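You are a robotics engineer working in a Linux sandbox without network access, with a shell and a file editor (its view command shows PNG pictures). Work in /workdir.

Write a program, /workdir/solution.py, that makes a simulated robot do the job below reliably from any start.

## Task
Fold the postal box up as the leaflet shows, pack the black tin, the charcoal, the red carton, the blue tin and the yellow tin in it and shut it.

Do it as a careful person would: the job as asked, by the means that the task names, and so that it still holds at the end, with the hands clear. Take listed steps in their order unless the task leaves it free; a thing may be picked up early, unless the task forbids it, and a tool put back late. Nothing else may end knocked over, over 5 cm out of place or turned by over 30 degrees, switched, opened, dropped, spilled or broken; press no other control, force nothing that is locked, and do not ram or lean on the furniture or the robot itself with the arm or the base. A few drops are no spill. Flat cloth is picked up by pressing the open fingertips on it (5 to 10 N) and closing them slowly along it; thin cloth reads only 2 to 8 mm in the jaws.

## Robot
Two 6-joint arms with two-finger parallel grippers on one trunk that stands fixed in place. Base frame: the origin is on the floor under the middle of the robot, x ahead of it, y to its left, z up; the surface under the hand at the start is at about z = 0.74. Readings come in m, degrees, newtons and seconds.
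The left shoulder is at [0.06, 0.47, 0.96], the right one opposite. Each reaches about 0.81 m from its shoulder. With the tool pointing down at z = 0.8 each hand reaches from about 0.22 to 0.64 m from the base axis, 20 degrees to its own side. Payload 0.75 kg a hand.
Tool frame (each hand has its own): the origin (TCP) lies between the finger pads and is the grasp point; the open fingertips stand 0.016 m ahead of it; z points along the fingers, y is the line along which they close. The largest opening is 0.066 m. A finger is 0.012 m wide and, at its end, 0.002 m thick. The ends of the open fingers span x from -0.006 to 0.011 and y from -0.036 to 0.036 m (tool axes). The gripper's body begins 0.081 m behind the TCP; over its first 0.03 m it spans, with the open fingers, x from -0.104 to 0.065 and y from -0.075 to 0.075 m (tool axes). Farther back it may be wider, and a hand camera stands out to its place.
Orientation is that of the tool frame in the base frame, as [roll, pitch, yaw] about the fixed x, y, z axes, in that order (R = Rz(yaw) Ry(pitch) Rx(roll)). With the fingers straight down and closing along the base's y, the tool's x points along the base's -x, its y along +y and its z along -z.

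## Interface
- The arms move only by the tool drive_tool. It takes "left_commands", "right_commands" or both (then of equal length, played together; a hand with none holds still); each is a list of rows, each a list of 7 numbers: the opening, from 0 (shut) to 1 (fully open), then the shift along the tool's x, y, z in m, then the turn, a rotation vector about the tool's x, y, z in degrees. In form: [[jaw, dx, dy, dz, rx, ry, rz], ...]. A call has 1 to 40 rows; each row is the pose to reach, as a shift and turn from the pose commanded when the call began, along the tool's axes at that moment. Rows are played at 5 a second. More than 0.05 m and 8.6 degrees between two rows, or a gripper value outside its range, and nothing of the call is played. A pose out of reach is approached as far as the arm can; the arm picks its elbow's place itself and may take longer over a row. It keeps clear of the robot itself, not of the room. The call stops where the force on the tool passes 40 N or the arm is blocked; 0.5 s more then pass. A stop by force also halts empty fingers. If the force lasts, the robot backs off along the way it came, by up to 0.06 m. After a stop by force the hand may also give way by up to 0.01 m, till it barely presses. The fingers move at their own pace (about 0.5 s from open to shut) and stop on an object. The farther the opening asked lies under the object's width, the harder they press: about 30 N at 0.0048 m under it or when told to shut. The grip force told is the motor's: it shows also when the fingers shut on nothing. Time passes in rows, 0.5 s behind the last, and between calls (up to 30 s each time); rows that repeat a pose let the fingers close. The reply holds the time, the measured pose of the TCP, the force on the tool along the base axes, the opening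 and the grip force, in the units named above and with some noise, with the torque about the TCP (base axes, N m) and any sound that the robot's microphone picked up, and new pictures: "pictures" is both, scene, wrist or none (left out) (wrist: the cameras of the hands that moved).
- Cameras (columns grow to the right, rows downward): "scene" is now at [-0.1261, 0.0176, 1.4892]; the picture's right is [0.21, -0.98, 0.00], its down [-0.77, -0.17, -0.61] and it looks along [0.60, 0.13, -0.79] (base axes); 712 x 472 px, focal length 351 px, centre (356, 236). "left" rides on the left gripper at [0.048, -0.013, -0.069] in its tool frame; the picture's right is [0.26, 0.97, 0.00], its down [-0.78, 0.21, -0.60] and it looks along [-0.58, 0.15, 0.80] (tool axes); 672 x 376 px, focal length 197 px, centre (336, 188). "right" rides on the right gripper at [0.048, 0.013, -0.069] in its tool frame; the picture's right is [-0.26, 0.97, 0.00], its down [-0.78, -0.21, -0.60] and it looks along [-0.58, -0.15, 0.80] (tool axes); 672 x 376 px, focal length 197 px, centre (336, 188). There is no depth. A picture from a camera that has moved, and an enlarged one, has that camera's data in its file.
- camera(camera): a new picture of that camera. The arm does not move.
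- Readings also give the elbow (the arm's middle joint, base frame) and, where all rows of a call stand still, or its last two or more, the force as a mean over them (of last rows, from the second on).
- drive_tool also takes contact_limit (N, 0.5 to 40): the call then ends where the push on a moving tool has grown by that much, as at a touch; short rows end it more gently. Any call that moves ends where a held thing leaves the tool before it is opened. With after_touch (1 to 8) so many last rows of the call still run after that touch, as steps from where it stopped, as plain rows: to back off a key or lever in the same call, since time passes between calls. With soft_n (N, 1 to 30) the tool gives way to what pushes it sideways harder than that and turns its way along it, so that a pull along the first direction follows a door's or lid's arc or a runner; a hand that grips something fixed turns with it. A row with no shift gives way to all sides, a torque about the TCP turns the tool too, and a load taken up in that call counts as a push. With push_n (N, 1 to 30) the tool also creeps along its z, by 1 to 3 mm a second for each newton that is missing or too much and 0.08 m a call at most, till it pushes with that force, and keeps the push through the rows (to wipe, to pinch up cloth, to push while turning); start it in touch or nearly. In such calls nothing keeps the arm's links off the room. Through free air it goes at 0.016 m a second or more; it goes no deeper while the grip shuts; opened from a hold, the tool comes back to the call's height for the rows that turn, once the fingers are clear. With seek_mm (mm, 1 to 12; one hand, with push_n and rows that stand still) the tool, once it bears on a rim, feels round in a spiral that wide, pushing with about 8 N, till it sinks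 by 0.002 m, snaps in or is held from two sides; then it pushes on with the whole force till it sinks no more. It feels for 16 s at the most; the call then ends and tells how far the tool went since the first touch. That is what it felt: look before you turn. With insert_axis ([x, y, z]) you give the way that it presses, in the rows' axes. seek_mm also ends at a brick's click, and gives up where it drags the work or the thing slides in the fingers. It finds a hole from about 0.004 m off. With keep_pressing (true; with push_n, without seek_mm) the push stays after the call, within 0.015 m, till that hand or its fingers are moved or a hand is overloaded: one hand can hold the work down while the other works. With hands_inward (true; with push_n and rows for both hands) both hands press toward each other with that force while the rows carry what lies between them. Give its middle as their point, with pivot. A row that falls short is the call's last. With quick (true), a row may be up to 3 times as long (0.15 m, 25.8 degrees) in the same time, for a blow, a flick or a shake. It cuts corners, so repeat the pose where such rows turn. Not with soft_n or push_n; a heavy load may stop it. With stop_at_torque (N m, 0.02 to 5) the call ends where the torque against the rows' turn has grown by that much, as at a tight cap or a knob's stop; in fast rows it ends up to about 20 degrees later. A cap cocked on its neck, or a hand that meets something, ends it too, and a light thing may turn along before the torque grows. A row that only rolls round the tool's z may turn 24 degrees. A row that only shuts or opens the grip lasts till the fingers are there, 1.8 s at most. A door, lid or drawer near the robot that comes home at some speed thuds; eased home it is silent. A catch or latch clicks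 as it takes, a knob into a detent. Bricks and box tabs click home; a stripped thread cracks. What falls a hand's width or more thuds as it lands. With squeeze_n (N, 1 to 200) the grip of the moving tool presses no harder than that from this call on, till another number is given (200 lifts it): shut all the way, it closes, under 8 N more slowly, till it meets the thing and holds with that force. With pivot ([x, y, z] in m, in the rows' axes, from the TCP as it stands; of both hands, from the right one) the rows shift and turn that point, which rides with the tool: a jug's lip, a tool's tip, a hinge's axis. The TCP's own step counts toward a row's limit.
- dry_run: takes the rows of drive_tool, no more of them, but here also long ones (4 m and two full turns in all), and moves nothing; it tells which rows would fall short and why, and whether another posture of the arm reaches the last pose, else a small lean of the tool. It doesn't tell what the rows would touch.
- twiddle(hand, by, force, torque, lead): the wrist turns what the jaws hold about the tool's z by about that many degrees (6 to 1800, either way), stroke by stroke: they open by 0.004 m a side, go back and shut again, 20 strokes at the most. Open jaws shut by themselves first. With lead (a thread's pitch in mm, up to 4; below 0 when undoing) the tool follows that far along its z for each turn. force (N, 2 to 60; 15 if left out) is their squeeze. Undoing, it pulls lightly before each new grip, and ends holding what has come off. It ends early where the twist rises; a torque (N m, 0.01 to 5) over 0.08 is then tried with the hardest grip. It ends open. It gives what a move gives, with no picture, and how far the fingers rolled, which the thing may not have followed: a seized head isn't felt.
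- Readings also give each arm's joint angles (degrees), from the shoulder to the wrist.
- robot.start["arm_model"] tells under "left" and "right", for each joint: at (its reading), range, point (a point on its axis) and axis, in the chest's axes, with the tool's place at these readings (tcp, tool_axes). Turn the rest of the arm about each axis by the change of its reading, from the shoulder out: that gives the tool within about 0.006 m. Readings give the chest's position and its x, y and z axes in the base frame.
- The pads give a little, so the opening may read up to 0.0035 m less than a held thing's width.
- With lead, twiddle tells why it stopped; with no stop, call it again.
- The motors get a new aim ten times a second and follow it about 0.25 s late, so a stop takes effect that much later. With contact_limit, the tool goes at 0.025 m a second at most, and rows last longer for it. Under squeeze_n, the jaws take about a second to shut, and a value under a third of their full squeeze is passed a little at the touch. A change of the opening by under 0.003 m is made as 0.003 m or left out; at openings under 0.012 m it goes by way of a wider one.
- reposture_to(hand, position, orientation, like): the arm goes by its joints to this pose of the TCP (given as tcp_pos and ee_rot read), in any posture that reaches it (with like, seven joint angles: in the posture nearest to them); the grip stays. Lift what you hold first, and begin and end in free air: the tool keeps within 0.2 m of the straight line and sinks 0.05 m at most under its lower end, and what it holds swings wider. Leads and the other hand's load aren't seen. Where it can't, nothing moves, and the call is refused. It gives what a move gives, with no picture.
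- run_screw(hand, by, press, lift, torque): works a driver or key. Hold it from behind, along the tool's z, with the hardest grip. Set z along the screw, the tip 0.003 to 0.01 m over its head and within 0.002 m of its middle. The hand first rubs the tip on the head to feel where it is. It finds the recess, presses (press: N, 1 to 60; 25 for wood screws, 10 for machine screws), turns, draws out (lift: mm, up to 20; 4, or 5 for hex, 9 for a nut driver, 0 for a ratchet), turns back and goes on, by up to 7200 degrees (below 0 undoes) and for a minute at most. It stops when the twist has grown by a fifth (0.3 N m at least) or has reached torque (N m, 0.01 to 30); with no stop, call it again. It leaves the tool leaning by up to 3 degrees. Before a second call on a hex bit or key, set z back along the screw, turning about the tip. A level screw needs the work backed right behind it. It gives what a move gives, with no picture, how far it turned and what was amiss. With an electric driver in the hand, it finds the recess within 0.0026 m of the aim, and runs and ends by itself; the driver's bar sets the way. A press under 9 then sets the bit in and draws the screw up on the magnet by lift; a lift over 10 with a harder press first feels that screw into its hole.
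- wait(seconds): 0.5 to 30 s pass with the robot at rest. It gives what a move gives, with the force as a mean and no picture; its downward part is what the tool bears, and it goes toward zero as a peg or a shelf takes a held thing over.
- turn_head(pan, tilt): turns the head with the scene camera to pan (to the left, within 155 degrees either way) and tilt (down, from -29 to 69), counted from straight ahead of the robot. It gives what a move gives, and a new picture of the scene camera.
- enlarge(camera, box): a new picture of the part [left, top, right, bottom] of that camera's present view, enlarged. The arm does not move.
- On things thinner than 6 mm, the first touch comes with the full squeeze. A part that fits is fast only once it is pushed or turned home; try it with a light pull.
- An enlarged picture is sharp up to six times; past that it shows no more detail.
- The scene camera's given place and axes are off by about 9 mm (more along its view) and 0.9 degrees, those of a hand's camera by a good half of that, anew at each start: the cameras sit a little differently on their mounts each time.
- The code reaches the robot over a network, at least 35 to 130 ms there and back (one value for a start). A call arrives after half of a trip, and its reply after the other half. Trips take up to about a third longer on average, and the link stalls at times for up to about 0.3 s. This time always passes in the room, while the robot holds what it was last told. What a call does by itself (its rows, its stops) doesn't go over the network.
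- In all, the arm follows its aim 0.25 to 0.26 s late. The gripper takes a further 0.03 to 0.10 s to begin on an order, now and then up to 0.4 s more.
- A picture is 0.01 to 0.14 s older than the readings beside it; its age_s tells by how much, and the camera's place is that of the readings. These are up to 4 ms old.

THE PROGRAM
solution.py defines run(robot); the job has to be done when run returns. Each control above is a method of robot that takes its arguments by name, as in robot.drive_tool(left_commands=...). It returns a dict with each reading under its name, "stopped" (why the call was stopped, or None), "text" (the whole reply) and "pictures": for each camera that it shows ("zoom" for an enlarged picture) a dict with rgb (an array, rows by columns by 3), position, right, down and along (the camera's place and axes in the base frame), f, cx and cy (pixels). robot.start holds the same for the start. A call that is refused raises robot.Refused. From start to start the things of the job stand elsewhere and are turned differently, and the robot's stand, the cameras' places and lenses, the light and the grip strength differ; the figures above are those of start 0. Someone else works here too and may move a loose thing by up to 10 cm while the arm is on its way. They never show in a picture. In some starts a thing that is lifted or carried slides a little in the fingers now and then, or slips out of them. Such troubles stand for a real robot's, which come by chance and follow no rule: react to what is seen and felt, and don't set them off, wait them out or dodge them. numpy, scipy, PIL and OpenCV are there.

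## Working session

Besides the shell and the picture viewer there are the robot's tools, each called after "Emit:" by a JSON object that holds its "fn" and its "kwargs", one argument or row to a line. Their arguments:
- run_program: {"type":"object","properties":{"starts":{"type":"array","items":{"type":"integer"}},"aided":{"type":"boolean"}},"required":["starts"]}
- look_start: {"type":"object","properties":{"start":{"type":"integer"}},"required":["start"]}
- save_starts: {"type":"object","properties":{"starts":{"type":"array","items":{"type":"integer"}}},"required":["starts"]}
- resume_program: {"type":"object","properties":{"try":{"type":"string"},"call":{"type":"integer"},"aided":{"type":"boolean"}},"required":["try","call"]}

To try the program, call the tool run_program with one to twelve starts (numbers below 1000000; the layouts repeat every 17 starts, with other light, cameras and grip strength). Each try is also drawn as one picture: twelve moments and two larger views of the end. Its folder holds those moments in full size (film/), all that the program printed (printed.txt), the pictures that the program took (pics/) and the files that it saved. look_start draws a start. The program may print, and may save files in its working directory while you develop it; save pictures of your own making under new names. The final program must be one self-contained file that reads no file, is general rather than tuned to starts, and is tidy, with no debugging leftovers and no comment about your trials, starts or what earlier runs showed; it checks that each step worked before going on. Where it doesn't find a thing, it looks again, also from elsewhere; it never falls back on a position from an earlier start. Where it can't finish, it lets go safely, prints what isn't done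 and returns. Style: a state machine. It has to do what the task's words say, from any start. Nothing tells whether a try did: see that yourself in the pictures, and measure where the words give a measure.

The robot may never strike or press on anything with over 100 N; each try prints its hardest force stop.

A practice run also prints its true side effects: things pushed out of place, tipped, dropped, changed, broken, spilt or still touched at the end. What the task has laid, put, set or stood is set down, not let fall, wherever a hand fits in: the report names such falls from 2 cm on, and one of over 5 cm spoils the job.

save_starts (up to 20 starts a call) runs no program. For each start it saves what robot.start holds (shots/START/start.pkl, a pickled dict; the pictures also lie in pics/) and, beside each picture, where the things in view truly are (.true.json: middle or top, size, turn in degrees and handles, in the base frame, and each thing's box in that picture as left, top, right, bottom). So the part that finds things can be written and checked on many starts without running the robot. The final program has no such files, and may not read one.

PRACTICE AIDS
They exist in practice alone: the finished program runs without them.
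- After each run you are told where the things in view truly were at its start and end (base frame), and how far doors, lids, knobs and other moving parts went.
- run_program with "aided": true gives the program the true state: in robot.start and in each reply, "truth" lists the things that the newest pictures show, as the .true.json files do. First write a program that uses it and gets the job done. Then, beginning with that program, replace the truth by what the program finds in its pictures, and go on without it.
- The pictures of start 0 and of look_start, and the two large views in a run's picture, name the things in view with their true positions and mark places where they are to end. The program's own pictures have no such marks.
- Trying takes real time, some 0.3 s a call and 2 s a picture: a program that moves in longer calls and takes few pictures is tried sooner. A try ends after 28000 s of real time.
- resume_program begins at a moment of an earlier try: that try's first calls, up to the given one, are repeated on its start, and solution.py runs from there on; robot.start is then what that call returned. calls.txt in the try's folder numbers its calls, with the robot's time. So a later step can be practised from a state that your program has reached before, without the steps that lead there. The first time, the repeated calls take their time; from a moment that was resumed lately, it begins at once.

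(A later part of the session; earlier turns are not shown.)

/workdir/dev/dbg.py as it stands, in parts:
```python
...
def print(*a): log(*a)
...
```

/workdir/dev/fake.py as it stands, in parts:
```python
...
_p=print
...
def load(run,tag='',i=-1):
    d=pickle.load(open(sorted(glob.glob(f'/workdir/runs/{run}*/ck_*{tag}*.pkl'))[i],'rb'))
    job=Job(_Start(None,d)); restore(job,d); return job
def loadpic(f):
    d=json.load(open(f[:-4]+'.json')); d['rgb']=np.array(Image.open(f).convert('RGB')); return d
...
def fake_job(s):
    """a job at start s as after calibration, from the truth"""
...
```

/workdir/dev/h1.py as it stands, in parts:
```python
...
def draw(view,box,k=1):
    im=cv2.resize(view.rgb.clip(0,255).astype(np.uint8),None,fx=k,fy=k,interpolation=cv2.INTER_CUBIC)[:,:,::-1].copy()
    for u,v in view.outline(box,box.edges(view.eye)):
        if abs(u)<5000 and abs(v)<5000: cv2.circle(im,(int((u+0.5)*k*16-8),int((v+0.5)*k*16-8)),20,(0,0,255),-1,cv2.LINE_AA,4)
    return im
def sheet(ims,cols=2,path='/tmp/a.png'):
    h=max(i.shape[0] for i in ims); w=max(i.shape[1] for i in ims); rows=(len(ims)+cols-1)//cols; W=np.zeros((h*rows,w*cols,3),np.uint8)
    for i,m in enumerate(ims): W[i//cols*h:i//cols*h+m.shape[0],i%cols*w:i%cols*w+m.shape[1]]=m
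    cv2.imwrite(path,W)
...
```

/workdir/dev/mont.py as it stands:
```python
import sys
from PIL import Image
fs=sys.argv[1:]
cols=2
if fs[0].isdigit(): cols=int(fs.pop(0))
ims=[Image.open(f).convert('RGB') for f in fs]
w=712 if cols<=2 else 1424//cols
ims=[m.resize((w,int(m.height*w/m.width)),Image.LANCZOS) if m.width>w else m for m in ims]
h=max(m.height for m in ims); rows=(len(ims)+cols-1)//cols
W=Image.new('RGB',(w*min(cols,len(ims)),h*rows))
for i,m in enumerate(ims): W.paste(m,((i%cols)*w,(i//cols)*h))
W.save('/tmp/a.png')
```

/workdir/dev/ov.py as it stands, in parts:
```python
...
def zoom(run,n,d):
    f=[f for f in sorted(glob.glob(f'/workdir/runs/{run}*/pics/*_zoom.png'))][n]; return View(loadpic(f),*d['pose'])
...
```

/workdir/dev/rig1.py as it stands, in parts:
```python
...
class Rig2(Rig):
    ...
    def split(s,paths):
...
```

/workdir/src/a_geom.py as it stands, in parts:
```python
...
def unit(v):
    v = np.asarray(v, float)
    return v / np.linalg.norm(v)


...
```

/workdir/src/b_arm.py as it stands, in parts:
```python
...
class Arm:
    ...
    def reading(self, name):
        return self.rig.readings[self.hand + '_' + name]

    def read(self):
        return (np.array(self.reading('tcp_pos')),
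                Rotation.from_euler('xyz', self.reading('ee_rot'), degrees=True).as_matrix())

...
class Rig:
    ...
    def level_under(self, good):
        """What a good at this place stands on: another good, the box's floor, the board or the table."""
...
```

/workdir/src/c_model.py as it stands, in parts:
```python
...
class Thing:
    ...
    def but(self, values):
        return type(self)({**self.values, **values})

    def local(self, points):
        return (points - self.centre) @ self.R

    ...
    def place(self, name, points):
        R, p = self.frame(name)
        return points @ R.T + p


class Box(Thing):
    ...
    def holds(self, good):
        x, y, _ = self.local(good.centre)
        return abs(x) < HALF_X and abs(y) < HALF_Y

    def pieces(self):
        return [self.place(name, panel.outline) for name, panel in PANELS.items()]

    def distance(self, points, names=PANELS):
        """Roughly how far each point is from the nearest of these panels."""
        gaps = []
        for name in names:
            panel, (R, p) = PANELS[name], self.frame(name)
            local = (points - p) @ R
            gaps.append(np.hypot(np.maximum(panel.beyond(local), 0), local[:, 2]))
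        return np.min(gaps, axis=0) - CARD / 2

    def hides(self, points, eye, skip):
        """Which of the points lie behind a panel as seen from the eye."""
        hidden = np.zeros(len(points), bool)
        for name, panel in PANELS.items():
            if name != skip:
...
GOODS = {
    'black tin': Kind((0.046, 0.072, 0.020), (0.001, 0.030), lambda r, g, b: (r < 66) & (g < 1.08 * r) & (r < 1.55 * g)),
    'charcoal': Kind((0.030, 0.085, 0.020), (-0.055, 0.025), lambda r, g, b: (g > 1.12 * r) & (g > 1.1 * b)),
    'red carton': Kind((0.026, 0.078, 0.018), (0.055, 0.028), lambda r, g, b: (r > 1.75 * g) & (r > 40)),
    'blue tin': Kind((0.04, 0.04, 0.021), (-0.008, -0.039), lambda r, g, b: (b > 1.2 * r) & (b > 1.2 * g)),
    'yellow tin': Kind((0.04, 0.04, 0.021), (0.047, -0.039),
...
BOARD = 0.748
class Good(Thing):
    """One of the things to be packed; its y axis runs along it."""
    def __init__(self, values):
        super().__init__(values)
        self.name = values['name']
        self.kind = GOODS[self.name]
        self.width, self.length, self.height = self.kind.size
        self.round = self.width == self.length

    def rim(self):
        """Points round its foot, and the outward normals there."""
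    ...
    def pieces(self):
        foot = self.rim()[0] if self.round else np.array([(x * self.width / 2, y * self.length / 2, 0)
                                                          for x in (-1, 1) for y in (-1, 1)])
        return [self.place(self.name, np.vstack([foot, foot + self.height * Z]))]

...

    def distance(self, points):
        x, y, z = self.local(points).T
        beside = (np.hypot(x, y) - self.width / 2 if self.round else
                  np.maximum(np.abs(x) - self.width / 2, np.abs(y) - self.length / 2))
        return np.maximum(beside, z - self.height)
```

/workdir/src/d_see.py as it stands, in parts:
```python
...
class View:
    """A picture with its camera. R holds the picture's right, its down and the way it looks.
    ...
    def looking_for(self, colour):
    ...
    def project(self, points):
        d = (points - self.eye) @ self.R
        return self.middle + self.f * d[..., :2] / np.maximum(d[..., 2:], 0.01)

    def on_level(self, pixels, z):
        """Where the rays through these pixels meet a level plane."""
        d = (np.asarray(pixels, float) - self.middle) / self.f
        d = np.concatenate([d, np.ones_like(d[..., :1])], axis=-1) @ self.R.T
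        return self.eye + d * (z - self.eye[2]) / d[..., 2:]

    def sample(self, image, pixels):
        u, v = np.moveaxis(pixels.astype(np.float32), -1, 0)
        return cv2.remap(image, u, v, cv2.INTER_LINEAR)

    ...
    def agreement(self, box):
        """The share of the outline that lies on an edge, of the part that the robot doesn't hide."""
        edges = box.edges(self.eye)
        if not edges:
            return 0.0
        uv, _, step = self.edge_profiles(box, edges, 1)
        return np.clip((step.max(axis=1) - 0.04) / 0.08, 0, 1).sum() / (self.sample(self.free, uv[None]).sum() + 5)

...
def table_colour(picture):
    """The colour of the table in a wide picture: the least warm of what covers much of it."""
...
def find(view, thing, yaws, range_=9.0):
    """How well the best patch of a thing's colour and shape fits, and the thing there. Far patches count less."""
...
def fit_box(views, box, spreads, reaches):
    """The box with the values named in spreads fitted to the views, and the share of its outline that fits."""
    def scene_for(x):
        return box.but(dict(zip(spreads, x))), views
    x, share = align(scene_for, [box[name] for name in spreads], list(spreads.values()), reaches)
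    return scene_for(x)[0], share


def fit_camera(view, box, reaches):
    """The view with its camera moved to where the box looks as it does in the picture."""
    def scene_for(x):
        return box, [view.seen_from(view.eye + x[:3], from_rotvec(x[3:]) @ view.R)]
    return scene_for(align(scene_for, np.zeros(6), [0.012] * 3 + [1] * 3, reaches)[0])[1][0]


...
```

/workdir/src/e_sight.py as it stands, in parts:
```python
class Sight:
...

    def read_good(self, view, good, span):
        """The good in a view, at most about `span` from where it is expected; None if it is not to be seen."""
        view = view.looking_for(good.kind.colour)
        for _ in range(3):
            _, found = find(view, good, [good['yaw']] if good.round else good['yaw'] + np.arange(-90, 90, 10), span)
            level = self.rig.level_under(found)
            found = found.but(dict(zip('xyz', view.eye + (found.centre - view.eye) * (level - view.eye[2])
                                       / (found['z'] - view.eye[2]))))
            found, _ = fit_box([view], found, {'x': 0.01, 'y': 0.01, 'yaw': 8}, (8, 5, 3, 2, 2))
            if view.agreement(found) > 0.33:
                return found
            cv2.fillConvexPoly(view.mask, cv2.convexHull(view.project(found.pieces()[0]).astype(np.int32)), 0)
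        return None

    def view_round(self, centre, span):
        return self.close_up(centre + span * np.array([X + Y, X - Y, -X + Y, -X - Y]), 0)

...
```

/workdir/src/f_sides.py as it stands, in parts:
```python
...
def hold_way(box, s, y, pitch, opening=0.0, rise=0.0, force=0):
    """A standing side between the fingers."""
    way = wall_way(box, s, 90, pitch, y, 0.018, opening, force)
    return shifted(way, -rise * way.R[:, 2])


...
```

```bash
cd /workdir; cut -c1-200 runs/084*/log.txt; ls runs/084*/pics | grep zoom.png | tail -12 | tr '\n' ' '
```

```text
fold the front wall up (1, 0.026, 38)
[297] right [96. 27. 19.] mount at back {'right side': 90.7, 'right back ear': 85.3, 'back wall': 0.1} [0.378, -0.184, 0.742] 0
[299] right [95. 24. 20.] mount at back {'right side': 89.2, 'right back ear': 77.4, 'back wall': 0.3} [0.378, -0.181, 0.743] 0
[301] right [97. 25. 77.] mount at back {'right side': 75.1, 'right back ear': 77.4, 'back wall': 0.2} [0.373, -0.182, 0.776] 15
     under l err [-0.5  1.6 -1.9] [ 0.4 -0.   0.1] F [-3.6, 7.5, 5.7] w 0.066 0.0
[304] right [100.  29.  19.] mount at back {'right side': 90.5, 'right back ear': 77.4, 'back wall': 0.2} [0.374, -0.187, 0.741] 0
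[306] left [99. 29. 18.] mount at back {'right side': 90.6, 'right back ear': 77.4, 'back wall': 0.2} [0.374, -0.186, 0.741] 0
     over l err [-2.5  2.  -5.3] [ 0.7  0.3 -0.4] F [-3.2, 4.7, 13.9] w 0.0649 0.0
[309] left [98. 28. 19.] mount at back {'right side': 90.6, 'right back ear': 77.4, 'back wall': 0.2} [0.375, -0.185, 0.741] 0
     back l err [-0.1  0.6  1.3] [-0.2  0.1 -0.2] F [3.5, -8.5, -5.4] w 0.066 0.1
[311] right [97. 26. 19.] mount at back {'right side': 90.3, 'right back ear': 77.4, 'back wall': 0.2} [0.377, -0.184, 0.742] 0
[313] right [96. 25. 20.] mount at back {'right side': 88.8, 'right back ear': 77.3, 'back wall': -0.0} [0.377, -0.183, 0.742] 0
[315] right [93. 69. 74.] mount at back {'right back ear': 77.3, 'right side': 88.8, 'back wall': -0.0} [0.377, -0.183, 0.742] 0
337_zoom.png 341_zoom.png 344_zoom.png 346_zoom.png 349_zoom.png 351_zoom.png 354_zoom.png 356_zoom.png 358_zoom.png 360_zoom.png 
```

```bash
cd /workdir/runs/084_start34/pics; python3 ../../../dev/mont.py 2 337_zoom.png 341_zoom.png 344_zoom.png 346_zoom.png; ls | tail -30 | tr '\n' ' '
```

```text
337_zoom.json 337_zoom.png 341_zoom.json 341_zoom.png 344_zoom.json 344_zoom.png 346_zoom.json 346_zoom.png 349_zoom.json 349_zoom.png 351_zoom.json 351_zoom.png 354_zoom.json 354_zoom.png 356_zoom.json 356_zoom.png 358_zoom.json 358_zoom.png 360_zoom.json 360_zoom.png 
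```

View /tmp/a.png

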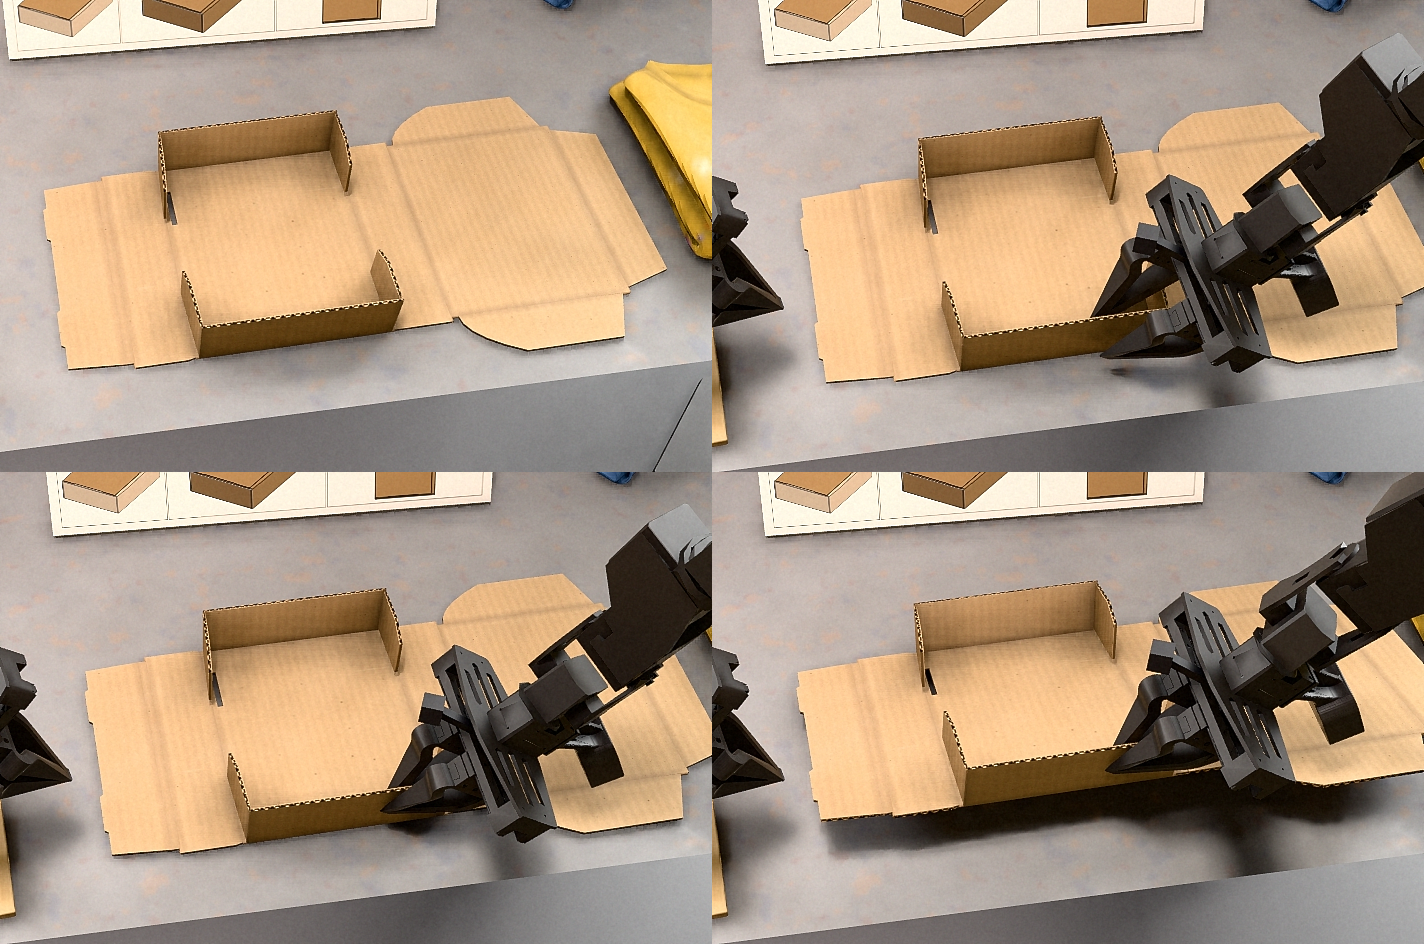

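```bash
cd /workdir
sed -i 's/^HOLDS = .*/HOLDS = [(NEAR, 0.025, 20), (NEAR, 0.04, 20), (NEAR, 0.03, 30), (NEAR, 0.02, 38)]/' src/h_front.py
sed -i 's/way = wall_way(box, s, 90, pitch, y, 0.018, opening, force)/way = wall_way(box, s, 90, pitch, y, 0.024, opening, force)/' src/f_sides.py
ls runs/083_start35/pics | grep zoom.png | tail -42 | tr '\n' ' '; cat dev/h1.py; cat dev/fake.py
```

```text
494_zoom.png 499_zoom.png 500_zoom.png 501_zoom.png 502_zoom.png 503_zoom.png 504_zoom.png 517_zoom.png 518_zoom.png 519_zoom.png 520_zoom.png 521_zoom.png 522_zoom.png 524_zoom.png 528_zoom.png 529_zoom.png 530_zoom.png 531_zoom.png 532_zoom.png 533_zoom.png 535_zoom.png 547_zoom.png 548_zoom.png 549_zoom.png 550_zoom.png 551_zoom.png 552_zoom.png 554_zoom.png 567_zoom.png 568_zoom.png 569_zoom.png 570_zoom.png 571_zoom.png 572_zoom.png 573_zoom.png 576_zoom.png 577_zoom.png 578_zoom.png 579_zoom.png 580_zoom.png 581_zoom.png 582_zoom.png exec(open('/workdir/dev/fake.py').read())
def draw(view,box,k=1):
    im=cv2.resize(view.rgb.clip(0,255).astype(np.uint8),None,fx=k,fy=k,interpolation=cv2.INTER_CUBIC)[:,:,::-1].copy()
    for u,v in view.outline(box,box.edges(view.eye)):
        if abs(u)<5000 and abs(v)<5000: cv2.circle(im,(int((u+0.5)*k*16-8),int((v+0.5)*k*16-8)),20,(0,0,255),-1,cv2.LINE_AA,4)
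    return im
def sheet(ims,cols=2,path='/tmp/a.png'):
    h=max(i.shape[0] for i in ims); w=max(i.shape[1] for i in ims); rows=(len(ims)+cols-1)//cols; W=np.zeros((h*rows,w*cols,3),np.uint8)
    for i,m in enumerate(ims): W[i//cols*h:i//cols*h+m.shape[0],i%cols*w:i%cols*w+m.shape[1]]=m
    cv2.imwrite(path,W)
def desc(b): return f"{b.centre[:2].round(3)} {b['yaw']:.1f} "+' '.join(f"{short(n)}={b[n]:.0f}" for n in PANELS if abs(b[n])>1)
def why(arm,ways,flip,beside=None):
    q=None; out=[]
    beside = arm.other.body(arm.other.joints) if beside is None else beside
    for i,way in enumerate(ways):
        last,q=q,arm.joints_for(way,None,flip); aim=q+arm.load_of(q,way); p,R=forward(arm.hand,q); x,_,z=(p+HAND_POINTS@R.T).T
        d={'lo%d'%(JOINT_RANGE[:,0]-aim).argmax():(JOINT_RANGE[:,0]-aim).max(),'hi%d'%(aim-JOINT_RANGE[:,1]).argmax():(aim-JOINT_RANGE[:,1]).max(),'straight':STRAIGHT_WRIST-least_bend(q if last is None else last,q),
           'jump':0 if last is None else np.abs(q-last)[[3,5]].max()-190,'plate':1000*np.minimum(PLATE_EDGE-x,PLATE_TOP-z).max(),'lee':-1000*arm.rig.leeway(way,flip),'apart':1000*(APART-cdist(arm.body(q),beside).min())}
        out+=[(k,round(v,1),i) for k,v in d.items() if v>0]
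    best={}
    for k,v,i in out:
        if v>best.get(k,(0,))[0]: best[k]=(v,i)
    return ' '.join(f'{k}={v:.0f}@{i}' for k,(v,i) in best.items()) or 'ok'
import glob,pickle,time,json,sys
from PIL import Image
for f in sorted(glob.glob('/workdir/src/*.py')): exec(compile(open(f).read(),f,'exec'))
_p=print
RESUME=''; exec(open('/workdir/dev/dbg.py').read()); print=_p
np.set_printoptions(precision=3, suppress=True, linewidth=200)
def load(run,tag='',i=-1):
    d=pickle.load(open(sorted(glob.glob(f'/workdir/runs/{run}*/ck_*{tag}*.pkl'))[i],'rb'))
    job=Job(_Start(None,d)); restore(job,d); return job
def loadpic(f):
    d=json.load(open(f[:-4]+'.json')); d['rgb']=np.array(Image.open(f).convert('RGB')); return d
def things(s,cam='scene'):
    T=json.load(open(f'/workdir/shots/{s}/pics/000_{cam}.true.json')); T=T['things'] if isinstance(T,dict) else T
    return {t['name']:t for t in T}
def fake_job(s):
    """a job at start s as after calibration, from the truth"""
    d=pickle.load(open(sorted(glob.glob('/workdir/runs/069_start25/ck_*cal*.pkl'))[-1],'rb'))
    job=Job(_Start(None,d)); rig=job.rig; T=things(s); t=T['postal box']
    for a in (rig.left,rig.right): a.errors=np.zeros(18); a.errors[11]=-0.011
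    rig.box=Box({'x':t['centre'][0],'y':t['centre'][1],'yaw':t['yaw']})
    p=loadpic(f'/workdir/shots/{s}/pics/000_scene.png'); w=fit_camera(View(p,table_colour(p)),rig.box,(15,10,6,4,3,2))
    for n in GOODS:
        for cam in ('scene','left','right'):
            if n in things(s,cam): t=things(s,cam)[n]; break
        rig.goods[n]=Good({'name':n,'x':t['centre'][0],'y':t['centre'][1],'z':BOARD,'yaw':t['yaw']+(90 if t['size'][0]>t['size'][1]+.005 else 0)})
    m=cv2.morphologyEx((w.smooth.max(axis=2)<75).astype(np.uint8),cv2.MORPH_CLOSE,np.ones((11,11),np.uint8)); m=cv2.dilate(m,np.ones((9,9),np.uint8))
    P=w.on_level(np.dstack(np.indices(m.shape)[::-1]),TABLE); by=np.mean([g['y'] for g in rig.goods.values()])
    w.smooth[(m>0)&(P[...,0]>0.4)&(P[...,0]<0.6)&(P[...,1]<by-0.085)&(P[...,1]>by-0.62)]=128; w.smooth=cv2.medianBlur(w.smooth,3)
    rig.table=Table(w,rig.box,rig.goods.values()); job.wide=w
    return job
UP={('side',1):84,('side',-1):84}; EARS={**UP,**{('ear',s,t):84 for s in (1,-1) for t in (1,-1)}}
TRAY={**EARS,**TUCKED}; OPENBOX={**TRAY,'back':44,'lid':10,('wing',1):91,('wing',-1):91,'flap':65}
def fmap(title,fn,vals={},yaws=(160,180,200),xs=np.arange(0.34,0.481,0.02),ys=(-0.06,-0.10,-0.14,-0.18,-0.22,-0.26,-0.30)):
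    print(title,' x=',xs.round(2),yaws); t0=time.time()
    for y in ys:
        row=[]
        for yaw in yaws:
            r=''
            for x in xs:
                try: k=fn(Box({'x':x,'y':y,'yaw':yaw,**vals})); r+=k if isinstance(k,str) else '#'
                except Setback as e: r+='.' if 'reach' in str(e) else '-'
            row.append(r)
        print('  y=%.2f'%y,'   '.join(row))
    print('  %.0f ms each'%((time.time()-t0)*1000/len(ys)/len(xs)/len(yaws)))
```

```bash
cd /workdir; cat > dev/v1.py <<'E'
exec(open('/workdir/dev/h1.py').read())
run=sys.argv[1]; job=load(run,'decide',int(sys.argv[2])); s=job.sight; ims=[]
for n in sys.argv[4:]:
    v=View(loadpic(glob.glob(f'/workdir/runs/{run}*/pics/{n}_zoom.png')[0]),s.grey,*s.pose); m=v.looking_for(GOODS[sys.argv[3]].colour)
    im=v.rgb.clip(0,255).astype(np.uint8)[:,:,::-1].copy(); im2=(255*(im/255.)**0.6).astype(np.uint8)
    cv2.drawContours(im2,cv2.findContours(m.mask.astype(np.uint8),cv2.RETR_LIST,cv2.CHAIN_APPROX_NONE)[0],-1,(255,0,255),1); ims.append(im2)
sheet(ims)
E
python3 dev/v1.py 083_start35 -1 'black tin' 524 548 568 577
```

```text
(no output)
```

View /tmp/a.png

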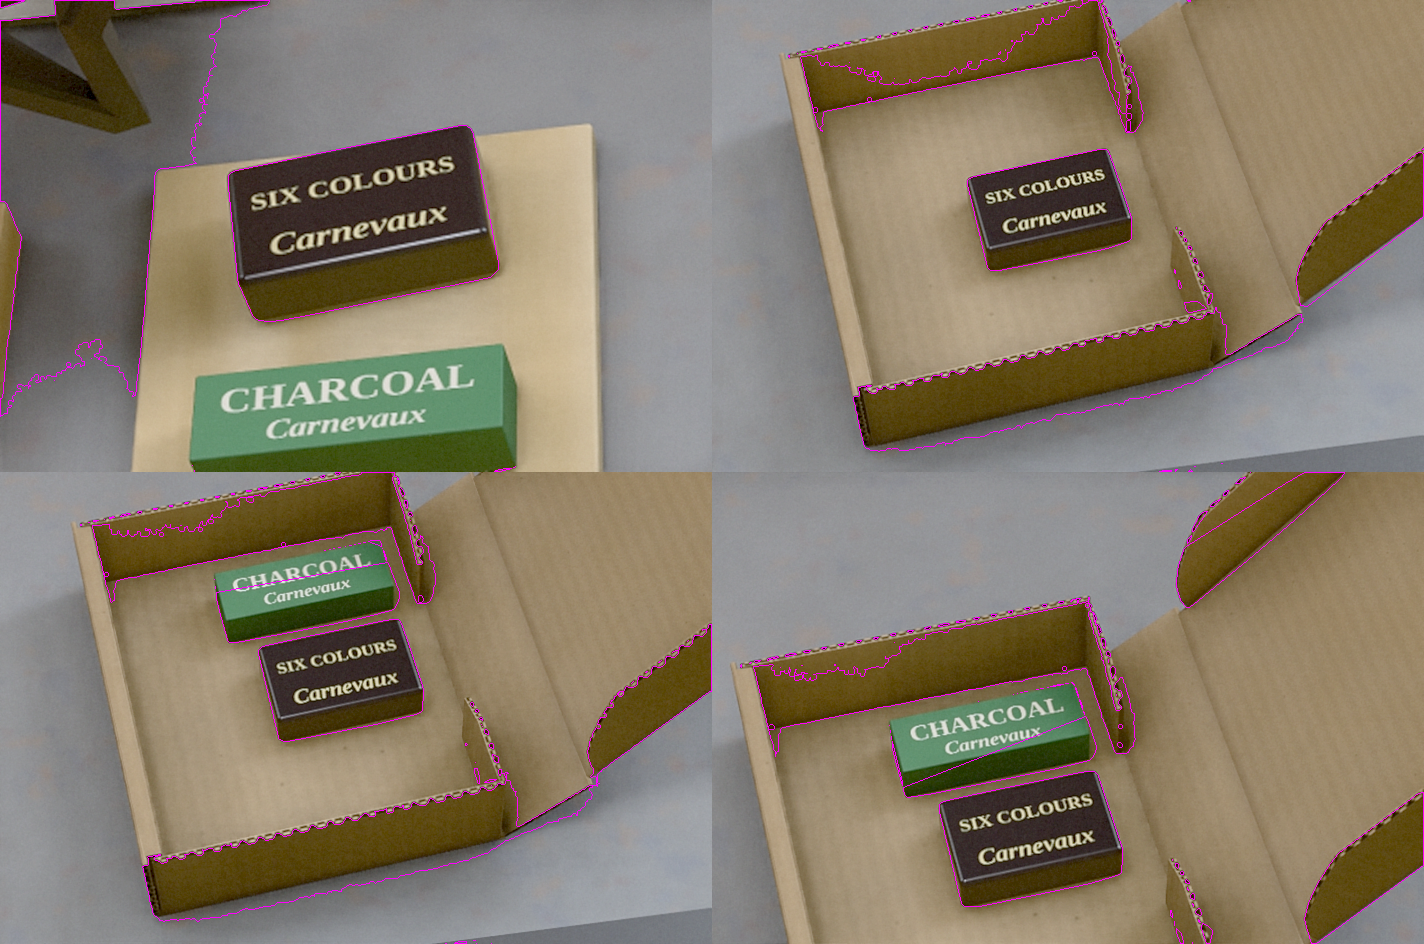

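```bash
cd /workdir; cat > dev/v2.py <<'E'
exec(open('/workdir/dev/h1.py').read())
def stats(tag,c):
    c=c+6; r,g,b=c.T; p=lambda v:np.percentile(v,[10,35,60]).round(2)
    print(tag,'r',p(r).round(),'r/g',p(r/g),'b/g',p(b/g))
for run in ('075_start14','077_start42','083_start35','083_start38'):
    cks=sorted(glob.glob(f'/workdir/runs/{run}/ck_*decide*')); job=load(run,'decide',-1); s=job.sight
    for k in range(len(cks)):
        job=load(run,'decide',k); g=job.rig.goods['black tin']
        if job.rig.box.holds(g): break
    # pictures that show the tin large
    for f in sorted(glob.glob(f'/workdir/runs/{run}/pics/*zoom.png'))[-22:-8:13]:
        v=View(loadpic(f),s.grey,*s.pose)
        for gg in (g,load(run,'decide',0).rig.goods['black tin']):
            P=np.array([[gg(x,y,0.02) for x in np.linspace(-.017,.017,12) for y in np.linspace(-.03,.03,20)]]); c=v.sample(v.smooth,v.project(P))[0]
            if c.min()>0 and np.median(c[:,0])<70: stats(run+' lid',c)
for s in range(0,34,3):
    if s==3: continue
    job=fake_job(s); p=loadpic(f'/workdir/shots/{s}/pics/000_scene.png'); v=fit_camera(View(p,table_colour(p)),job.rig.box,(15,10,6,4,3,2)); gg=job.rig.goods['black tin']
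    P=np.array([[gg(x,y,0.02) for x in np.linspace(-.012,.012,12) for y in np.linspace(-.025,.025,20)]]); stats(f'{s}',v.sample(v.smooth,v.project(P))[0])
job=load('083_start35','decide',-1); s=job.sight
v=View(loadpic('/workdir/runs/083_start35/pics/568_zoom.png'),s.grey,*s.pose)
for t,(x,y) in dict(nearwall=(300,370),farwall=(250,70),tinside=(350,240)).items(): stats(t,v.smooth[y-4:y+4,x-10:x+10].reshape(-1,3))
v=View(loadpic('/workdir/runs/083_start35/pics/524_zoom.png'),s.grey,*s.pose)
for t,(x,y) in dict(shadow=(80,230),finger=(110,60)).items(): stats(t,v.smooth[y-4:y+4,x-10:x+10].reshape(-1,3))
E
python3 dev/v2.py
```

```text
077_start42 lid r [25. 27. 29.] r/g [1.07 1.11 1.13] b/g [0.8  0.97 1.05]
083_start35 lid r [26. 27. 29.] r/g [1.07 1.36 1.43] b/g [0.72 0.83 0.89]
083_start38 lid r [25. 27. 28.] r/g [1.   1.3  1.34] b/g [0.8  1.   1.14]
0 r [34. 53. 74.] r/g [1.09 1.11 1.15] b/g [0.66 0.74 0.79]
6 r [38. 58. 78.] r/g [1.06 1.08 1.11] b/g [0.71 0.79 0.83]
9 r [49. 58. 74.] r/g [1.11 1.18 1.28] b/g [0.61 0.74 0.82]
12 r [47. 60. 78.] r/g [1.07 1.09 1.13] b/g [0.7  0.76 0.8 ]
15 r [43. 59. 74.] r/g [1.05 1.07 1.1 ] b/g [0.78 0.86 0.9 ]
18 r [47. 60. 77.] r/g [1.05 1.1  1.16] b/g [0.56 0.69 0.76]
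21 r [52. 64. 81.] r/g [1.08 1.12 1.15] b/g [0.7  0.76 0.8 ]
24 r [41. 53. 76.] r/g [1.09 1.13 1.19] b/g [0.66 0.75 0.83]
27 r [28. 38. 55.] r/g [1.09 1.14 1.22] b/g [0.72 0.8  0.85]
30 r [46. 53. 68.] r/g [1.07 1.11 1.16] b/g [0.7  0.76 0.8 ]
33 r [38. 46. 62.] r/g [1.11 1.2  1.34] b/g [0.51 0.61 0.69]
nearwall r [51. 52. 53.] r/g [1.36 1.39 1.4 ] b/g [0.22 0.24 0.26]
farwall r [43. 46. 47.] r/g [1.38 1.41 1.43] b/g [0.23 0.24 0.26]
tinside r [30. 33. 34.] r/g [1.34 1.37 1.4 ] b/g [0.28 0.31 0.36]
shadow r [58. 59. 60.] r/g [1.01 1.02 1.03] b/g [0.99 1.   1.01]
finger r [30. 32. 33.] r/g [1.11 1.26 1.31] b/g [0.32 0.35 0.4 ]
```

```bash
cd /workdir; python3 - <<'E'
p='src/c_model.py'; s=open(p).read()
s=s.replace("lambda r, g, b: (r < 66) & (g < 1.08 * r) & (r < 1.55 * g)),","lambda r, g, b: (r < 58) & (g < 1.1 * r) & (b > 0.55 * g)),")
old=s[s.index("    def pieces(self):\n        foot"):s.index("    def distance(self, points):\n        x, y, z")]
new='''    def pieces(self):
        """What shows of it in its own colour. A tin's wall mirrors the ground, so its lid has to do."""
        foot = self.rim()[0] if self.round else np.array([(x * self.width / 2, y * self.length / 2, 0)
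                                                          for x in (-1, 1) for y in (-1, 1)])
        top = foot + self.height * Z
        return [self.place(self.name, top if self.tin else np.vstack([foot, top]))]

    def edges(self, eye):
        """Its outline against what lies round it."""
        points, normals = self.rim()
        facing = normals @ unit(self.local(eye) * (1, 1, 0))
        if self.round:
            points, normals, facing = (values[facing < 0.3] for values in (points, normals, facing))
        return {self.name: (points + np.outer((facing < 0) | self.tin, self.height * Z), normals)}

'''
s=s.replace(old,new).replace("self.round = self.width == self.length","self.round, self.tin = self.width == self.length, self.name.endswith('tin')")
open(p,'w').write(s)
p='src/e_sight.py'; s=open(p).read()
old=s[s.index("    def read_good"):s.index("    def view_round")]
new='''    def fit_good(self, view, good):
        """The share of a good's outline that fits a view, and the good as fitted, standing on what lies under it."""
        level = self.rig.level_under(good)
        foot = view.eye + (good.centre - view.eye) * (level - view.eye[2]) / (good['z'] - view.eye[2])
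        found, _ = fit_box([view], good.but(dict(zip('xyz', foot))), {'x': 0.01, 'y': 0.01, 'yaw': 8}, (8, 5, 3, 2, 2))
        return view.agreement(found), found

    def read_good(self, view, good, span):
        """The good in a view, at most about `span` from where it is expected; None if it is not to be seen."""
        view = view.looking_for(good.kind.colour)
        rest, readings = copy.copy(view), [self.fit_good(view, good)]
        rest.mask = view.mask.copy()
        while len(readings) < 4 and readings[-1][0] < 0.7:
            _, patch = find(rest, good, [good['yaw']] if good.round else good['yaw'] + np.arange(-90, 90, 10), span)
            readings.append(self.fit_good(view, patch))
            cv2.fillConvexPoly(rest.mask, cv2.convexHull(view.project(patch.pieces()[0]).astype(np.int32)), 0)
        fit, found = max(readings, key=lambda reading: reading[0])
        print('     fits', good.name, np.round([r[0] for r in readings], 2)) if len(readings) > 1 else None  # dev
        return found if fit > 0.33 else None

'''
s=s.replace(old,new)
open(p,'w').write(s)
E
cat > dev/v3.py <<'E'
# replay the goods' pictures of a run: every picture that lists a good in its view, from a perturbed guess
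exec(open('/workdir/dev/h1.py').read())
import re
def centre_of(v): return v.on_level(np.array([v.rgb.shape[1]/2,v.rgb.shape[0]/2]),BOARD)
for run in sys.argv[1:]:
    n=len(glob.glob(f'/workdir/runs/{run}/ck_*decide*')); job=load(run,'decide',0); s=job.sight; first=dict(job.rig.goods)
    pics=sorted(glob.glob(f'/workdir/runs/{run}/pics/*zoom.png'))
    # the map picture: the zoom after the last wide one
    wides=sorted(glob.glob(f'/workdir/runs/{run}/pics/*scene.png')); w=[f for f in wides if int(f.split('/')[-1][:3])<135][-1]; k=int(w.split('/')[-1][:3])+1
    v=View(loadpic(f'/workdir/runs/{run}/pics/{k:03d}_zoom.png'),s.grey,*s.pose); job.rig.table=None
    out=[]
    for name,g in first.items():
        print=lambda *a:out.append(str(a[-1]))
        f=s.read_good(v,Good({'name':name,'x':first['black tin']['x'],'y':first['black tin']['y'],'z':BOARD,'yaw':180}),0.35)
        out.append('NONE' if f is None else f"{((f.centre-g.centre)[:2]*1000).round(1)}{(f['yaw']-g['yaw']+90)%180-90:.0f} |")
    _p(run,' '.join(out))
E
python3 dev/v3.py 070_start14 077_start34 077_start35 077_start38 077_start42 083_start35 083_start38
```

```text
070_start14 [-0.8 -1.3]-8 | [0.   0.87] [-0. -0.]-3 | [0.   0.65 0.22 0.04] [0. 0.]0 | [0.   0.26 0.81] [-0.1  0.1]-0 | [0.   0.27 0.81] [0. 0.]0 |
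077_start34 [-3.1 -1.7]-4 | [0.   0.87] [0.  0.2]-0 | [0.   0.89] [-0.1 -1.3]-3 | [0.   0.56 0.81] [-0.7 -0.4]0 | [0.   0.28 0.23 0.09] NONE
077_start35 [-3.2 -3.2]-4 | [0.   0.89] [0. 0.]0 | [0.   0.88] [0. 0.]0 | [0.   0.26 0.81] [-0.1 -0.1]-0 | [0.05 0.19 0.15 0.28] NONE
077_start38 [-3.1 -0.5]-4 | [0.   0.87] [-0.2  0. ]3 | [0.   0.85] [0. 0.]0 | [0.   0.27 0.81] [-0.1  0.1]-0 | [0.   0.19 0.78] [-0. -0.]-0 |
077_start42 [-3.7  0. ]-2 | [0.   0.89] [0. 0.]0 | [0.   0.74] [-0.2 -0. ]-0 | [0.   0.26 0.81] [ 0.1 -0.1]-0 | [0.   0.2  0.77] [-2.1 -0.1]0 |
083_start35 [-3.6  0.3]-4 | [0.   0.87] [-0.  -1.9]-0 | [0.   0.87] [0. 0.]0 | [0.   0.26 0.26 0.26] NONE [0.11 0.3  0.35 0.29] [-5.7 -1.4]-0 |
083_start38 [-3.1 -0.5]-4 | [0.   0.87] [0. 0.]0 | [0.   0.85] [0. 0.]0 | [0.   0.27 0.81] [-0.1  0. ]-0 | [0.   0.19 0.04 0.78] [-0. -0.]-0 |
```

```bash
cd /workdir; cat > dev/v4.py <<'E'
exec(open('/workdir/dev/h1.py').read())
ims=[]
def crop(v,g,found,k=5):
    m=v.looking_for(g.kind.colour); im=(255*(v.rgb.clip(0,255)/255.)**0.6).astype(np.float32); w=copy.copy(v); w.rgb=im
    big=draw(w,found,k); c=cv2.findContours(cv2.resize(m.mask,None,fx=k,fy=k,interpolation=cv2.INTER_NEAREST).astype(np.uint8),cv2.RETR_LIST,cv2.CHAIN_APPROX_NONE)[0]; cv2.drawContours(big,c,-1,(255,255,0),1)
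    u,vv=(v.project(g(0,0,0.01))*k).astype(int); return big[max(0,vv-130):vv+130,max(0,u-175):u+175]
for run in sys.argv[2:]:
    job=load(run,'decide',0); s=job.sight; first=dict(job.rig.goods)
    wides=sorted(glob.glob(f'/workdir/runs/{run}/pics/*scene.png')); w=[f for f in wides if int(f.split('/')[-1][:3])<135][-1]; k=int(w.split('/')[-1][:3])+1
    v=View(loadpic(f'/workdir/runs/{run}/pics/{k:03d}_zoom.png'),s.grey,*s.pose); job.rig.table=None
    for name in sys.argv[1].split(','):
        g=first[name]; f=s.fit_good(v.looking_for(g.kind.colour),g)
        _p(run,name,round(f[0],2),((f[1].centre-g.centre)[:2]*1000).round(1),round(f[1]['yaw']-g['yaw'],1)); ims.append(crop(v,g,f[1]))
sheet(ims,4)
E
python3 dev/v4.py 'black tin,blue tin,yellow tin,red carton' 070_start14 077_start34 083_start35
```

```text
070_start14 black tin 0.79 [-0.9 -0.6] -1.8
070_start14 blue tin 0.81 [-0. -0.] 0.0
070_start14 yellow tin 0.81 [-0. -0.] 0.0
070_start14 red carton 0.88 [1.9 0.8] -5.8
077_start34 black tin 0.83 [-2.4 -0.5] 0.1
077_start34 blue tin 0.81 [-0.7 -0.4] 0.0
077_start34 yellow tin 0.72 [-0. -0.] -0.0
077_start34 red carton 0.89 [ 0. -0.] -0.1
083_start35 black tin 0.87 [-2.3 -0.3] -0.1
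083_start35 blue tin 0.81 [ 0.2 -0.5] 0.0
083_start35 yellow tin 0.81 [-0. -0.] 0.0
083_start35 red carton 0.87 [-0.6  0. ] -1.4
```

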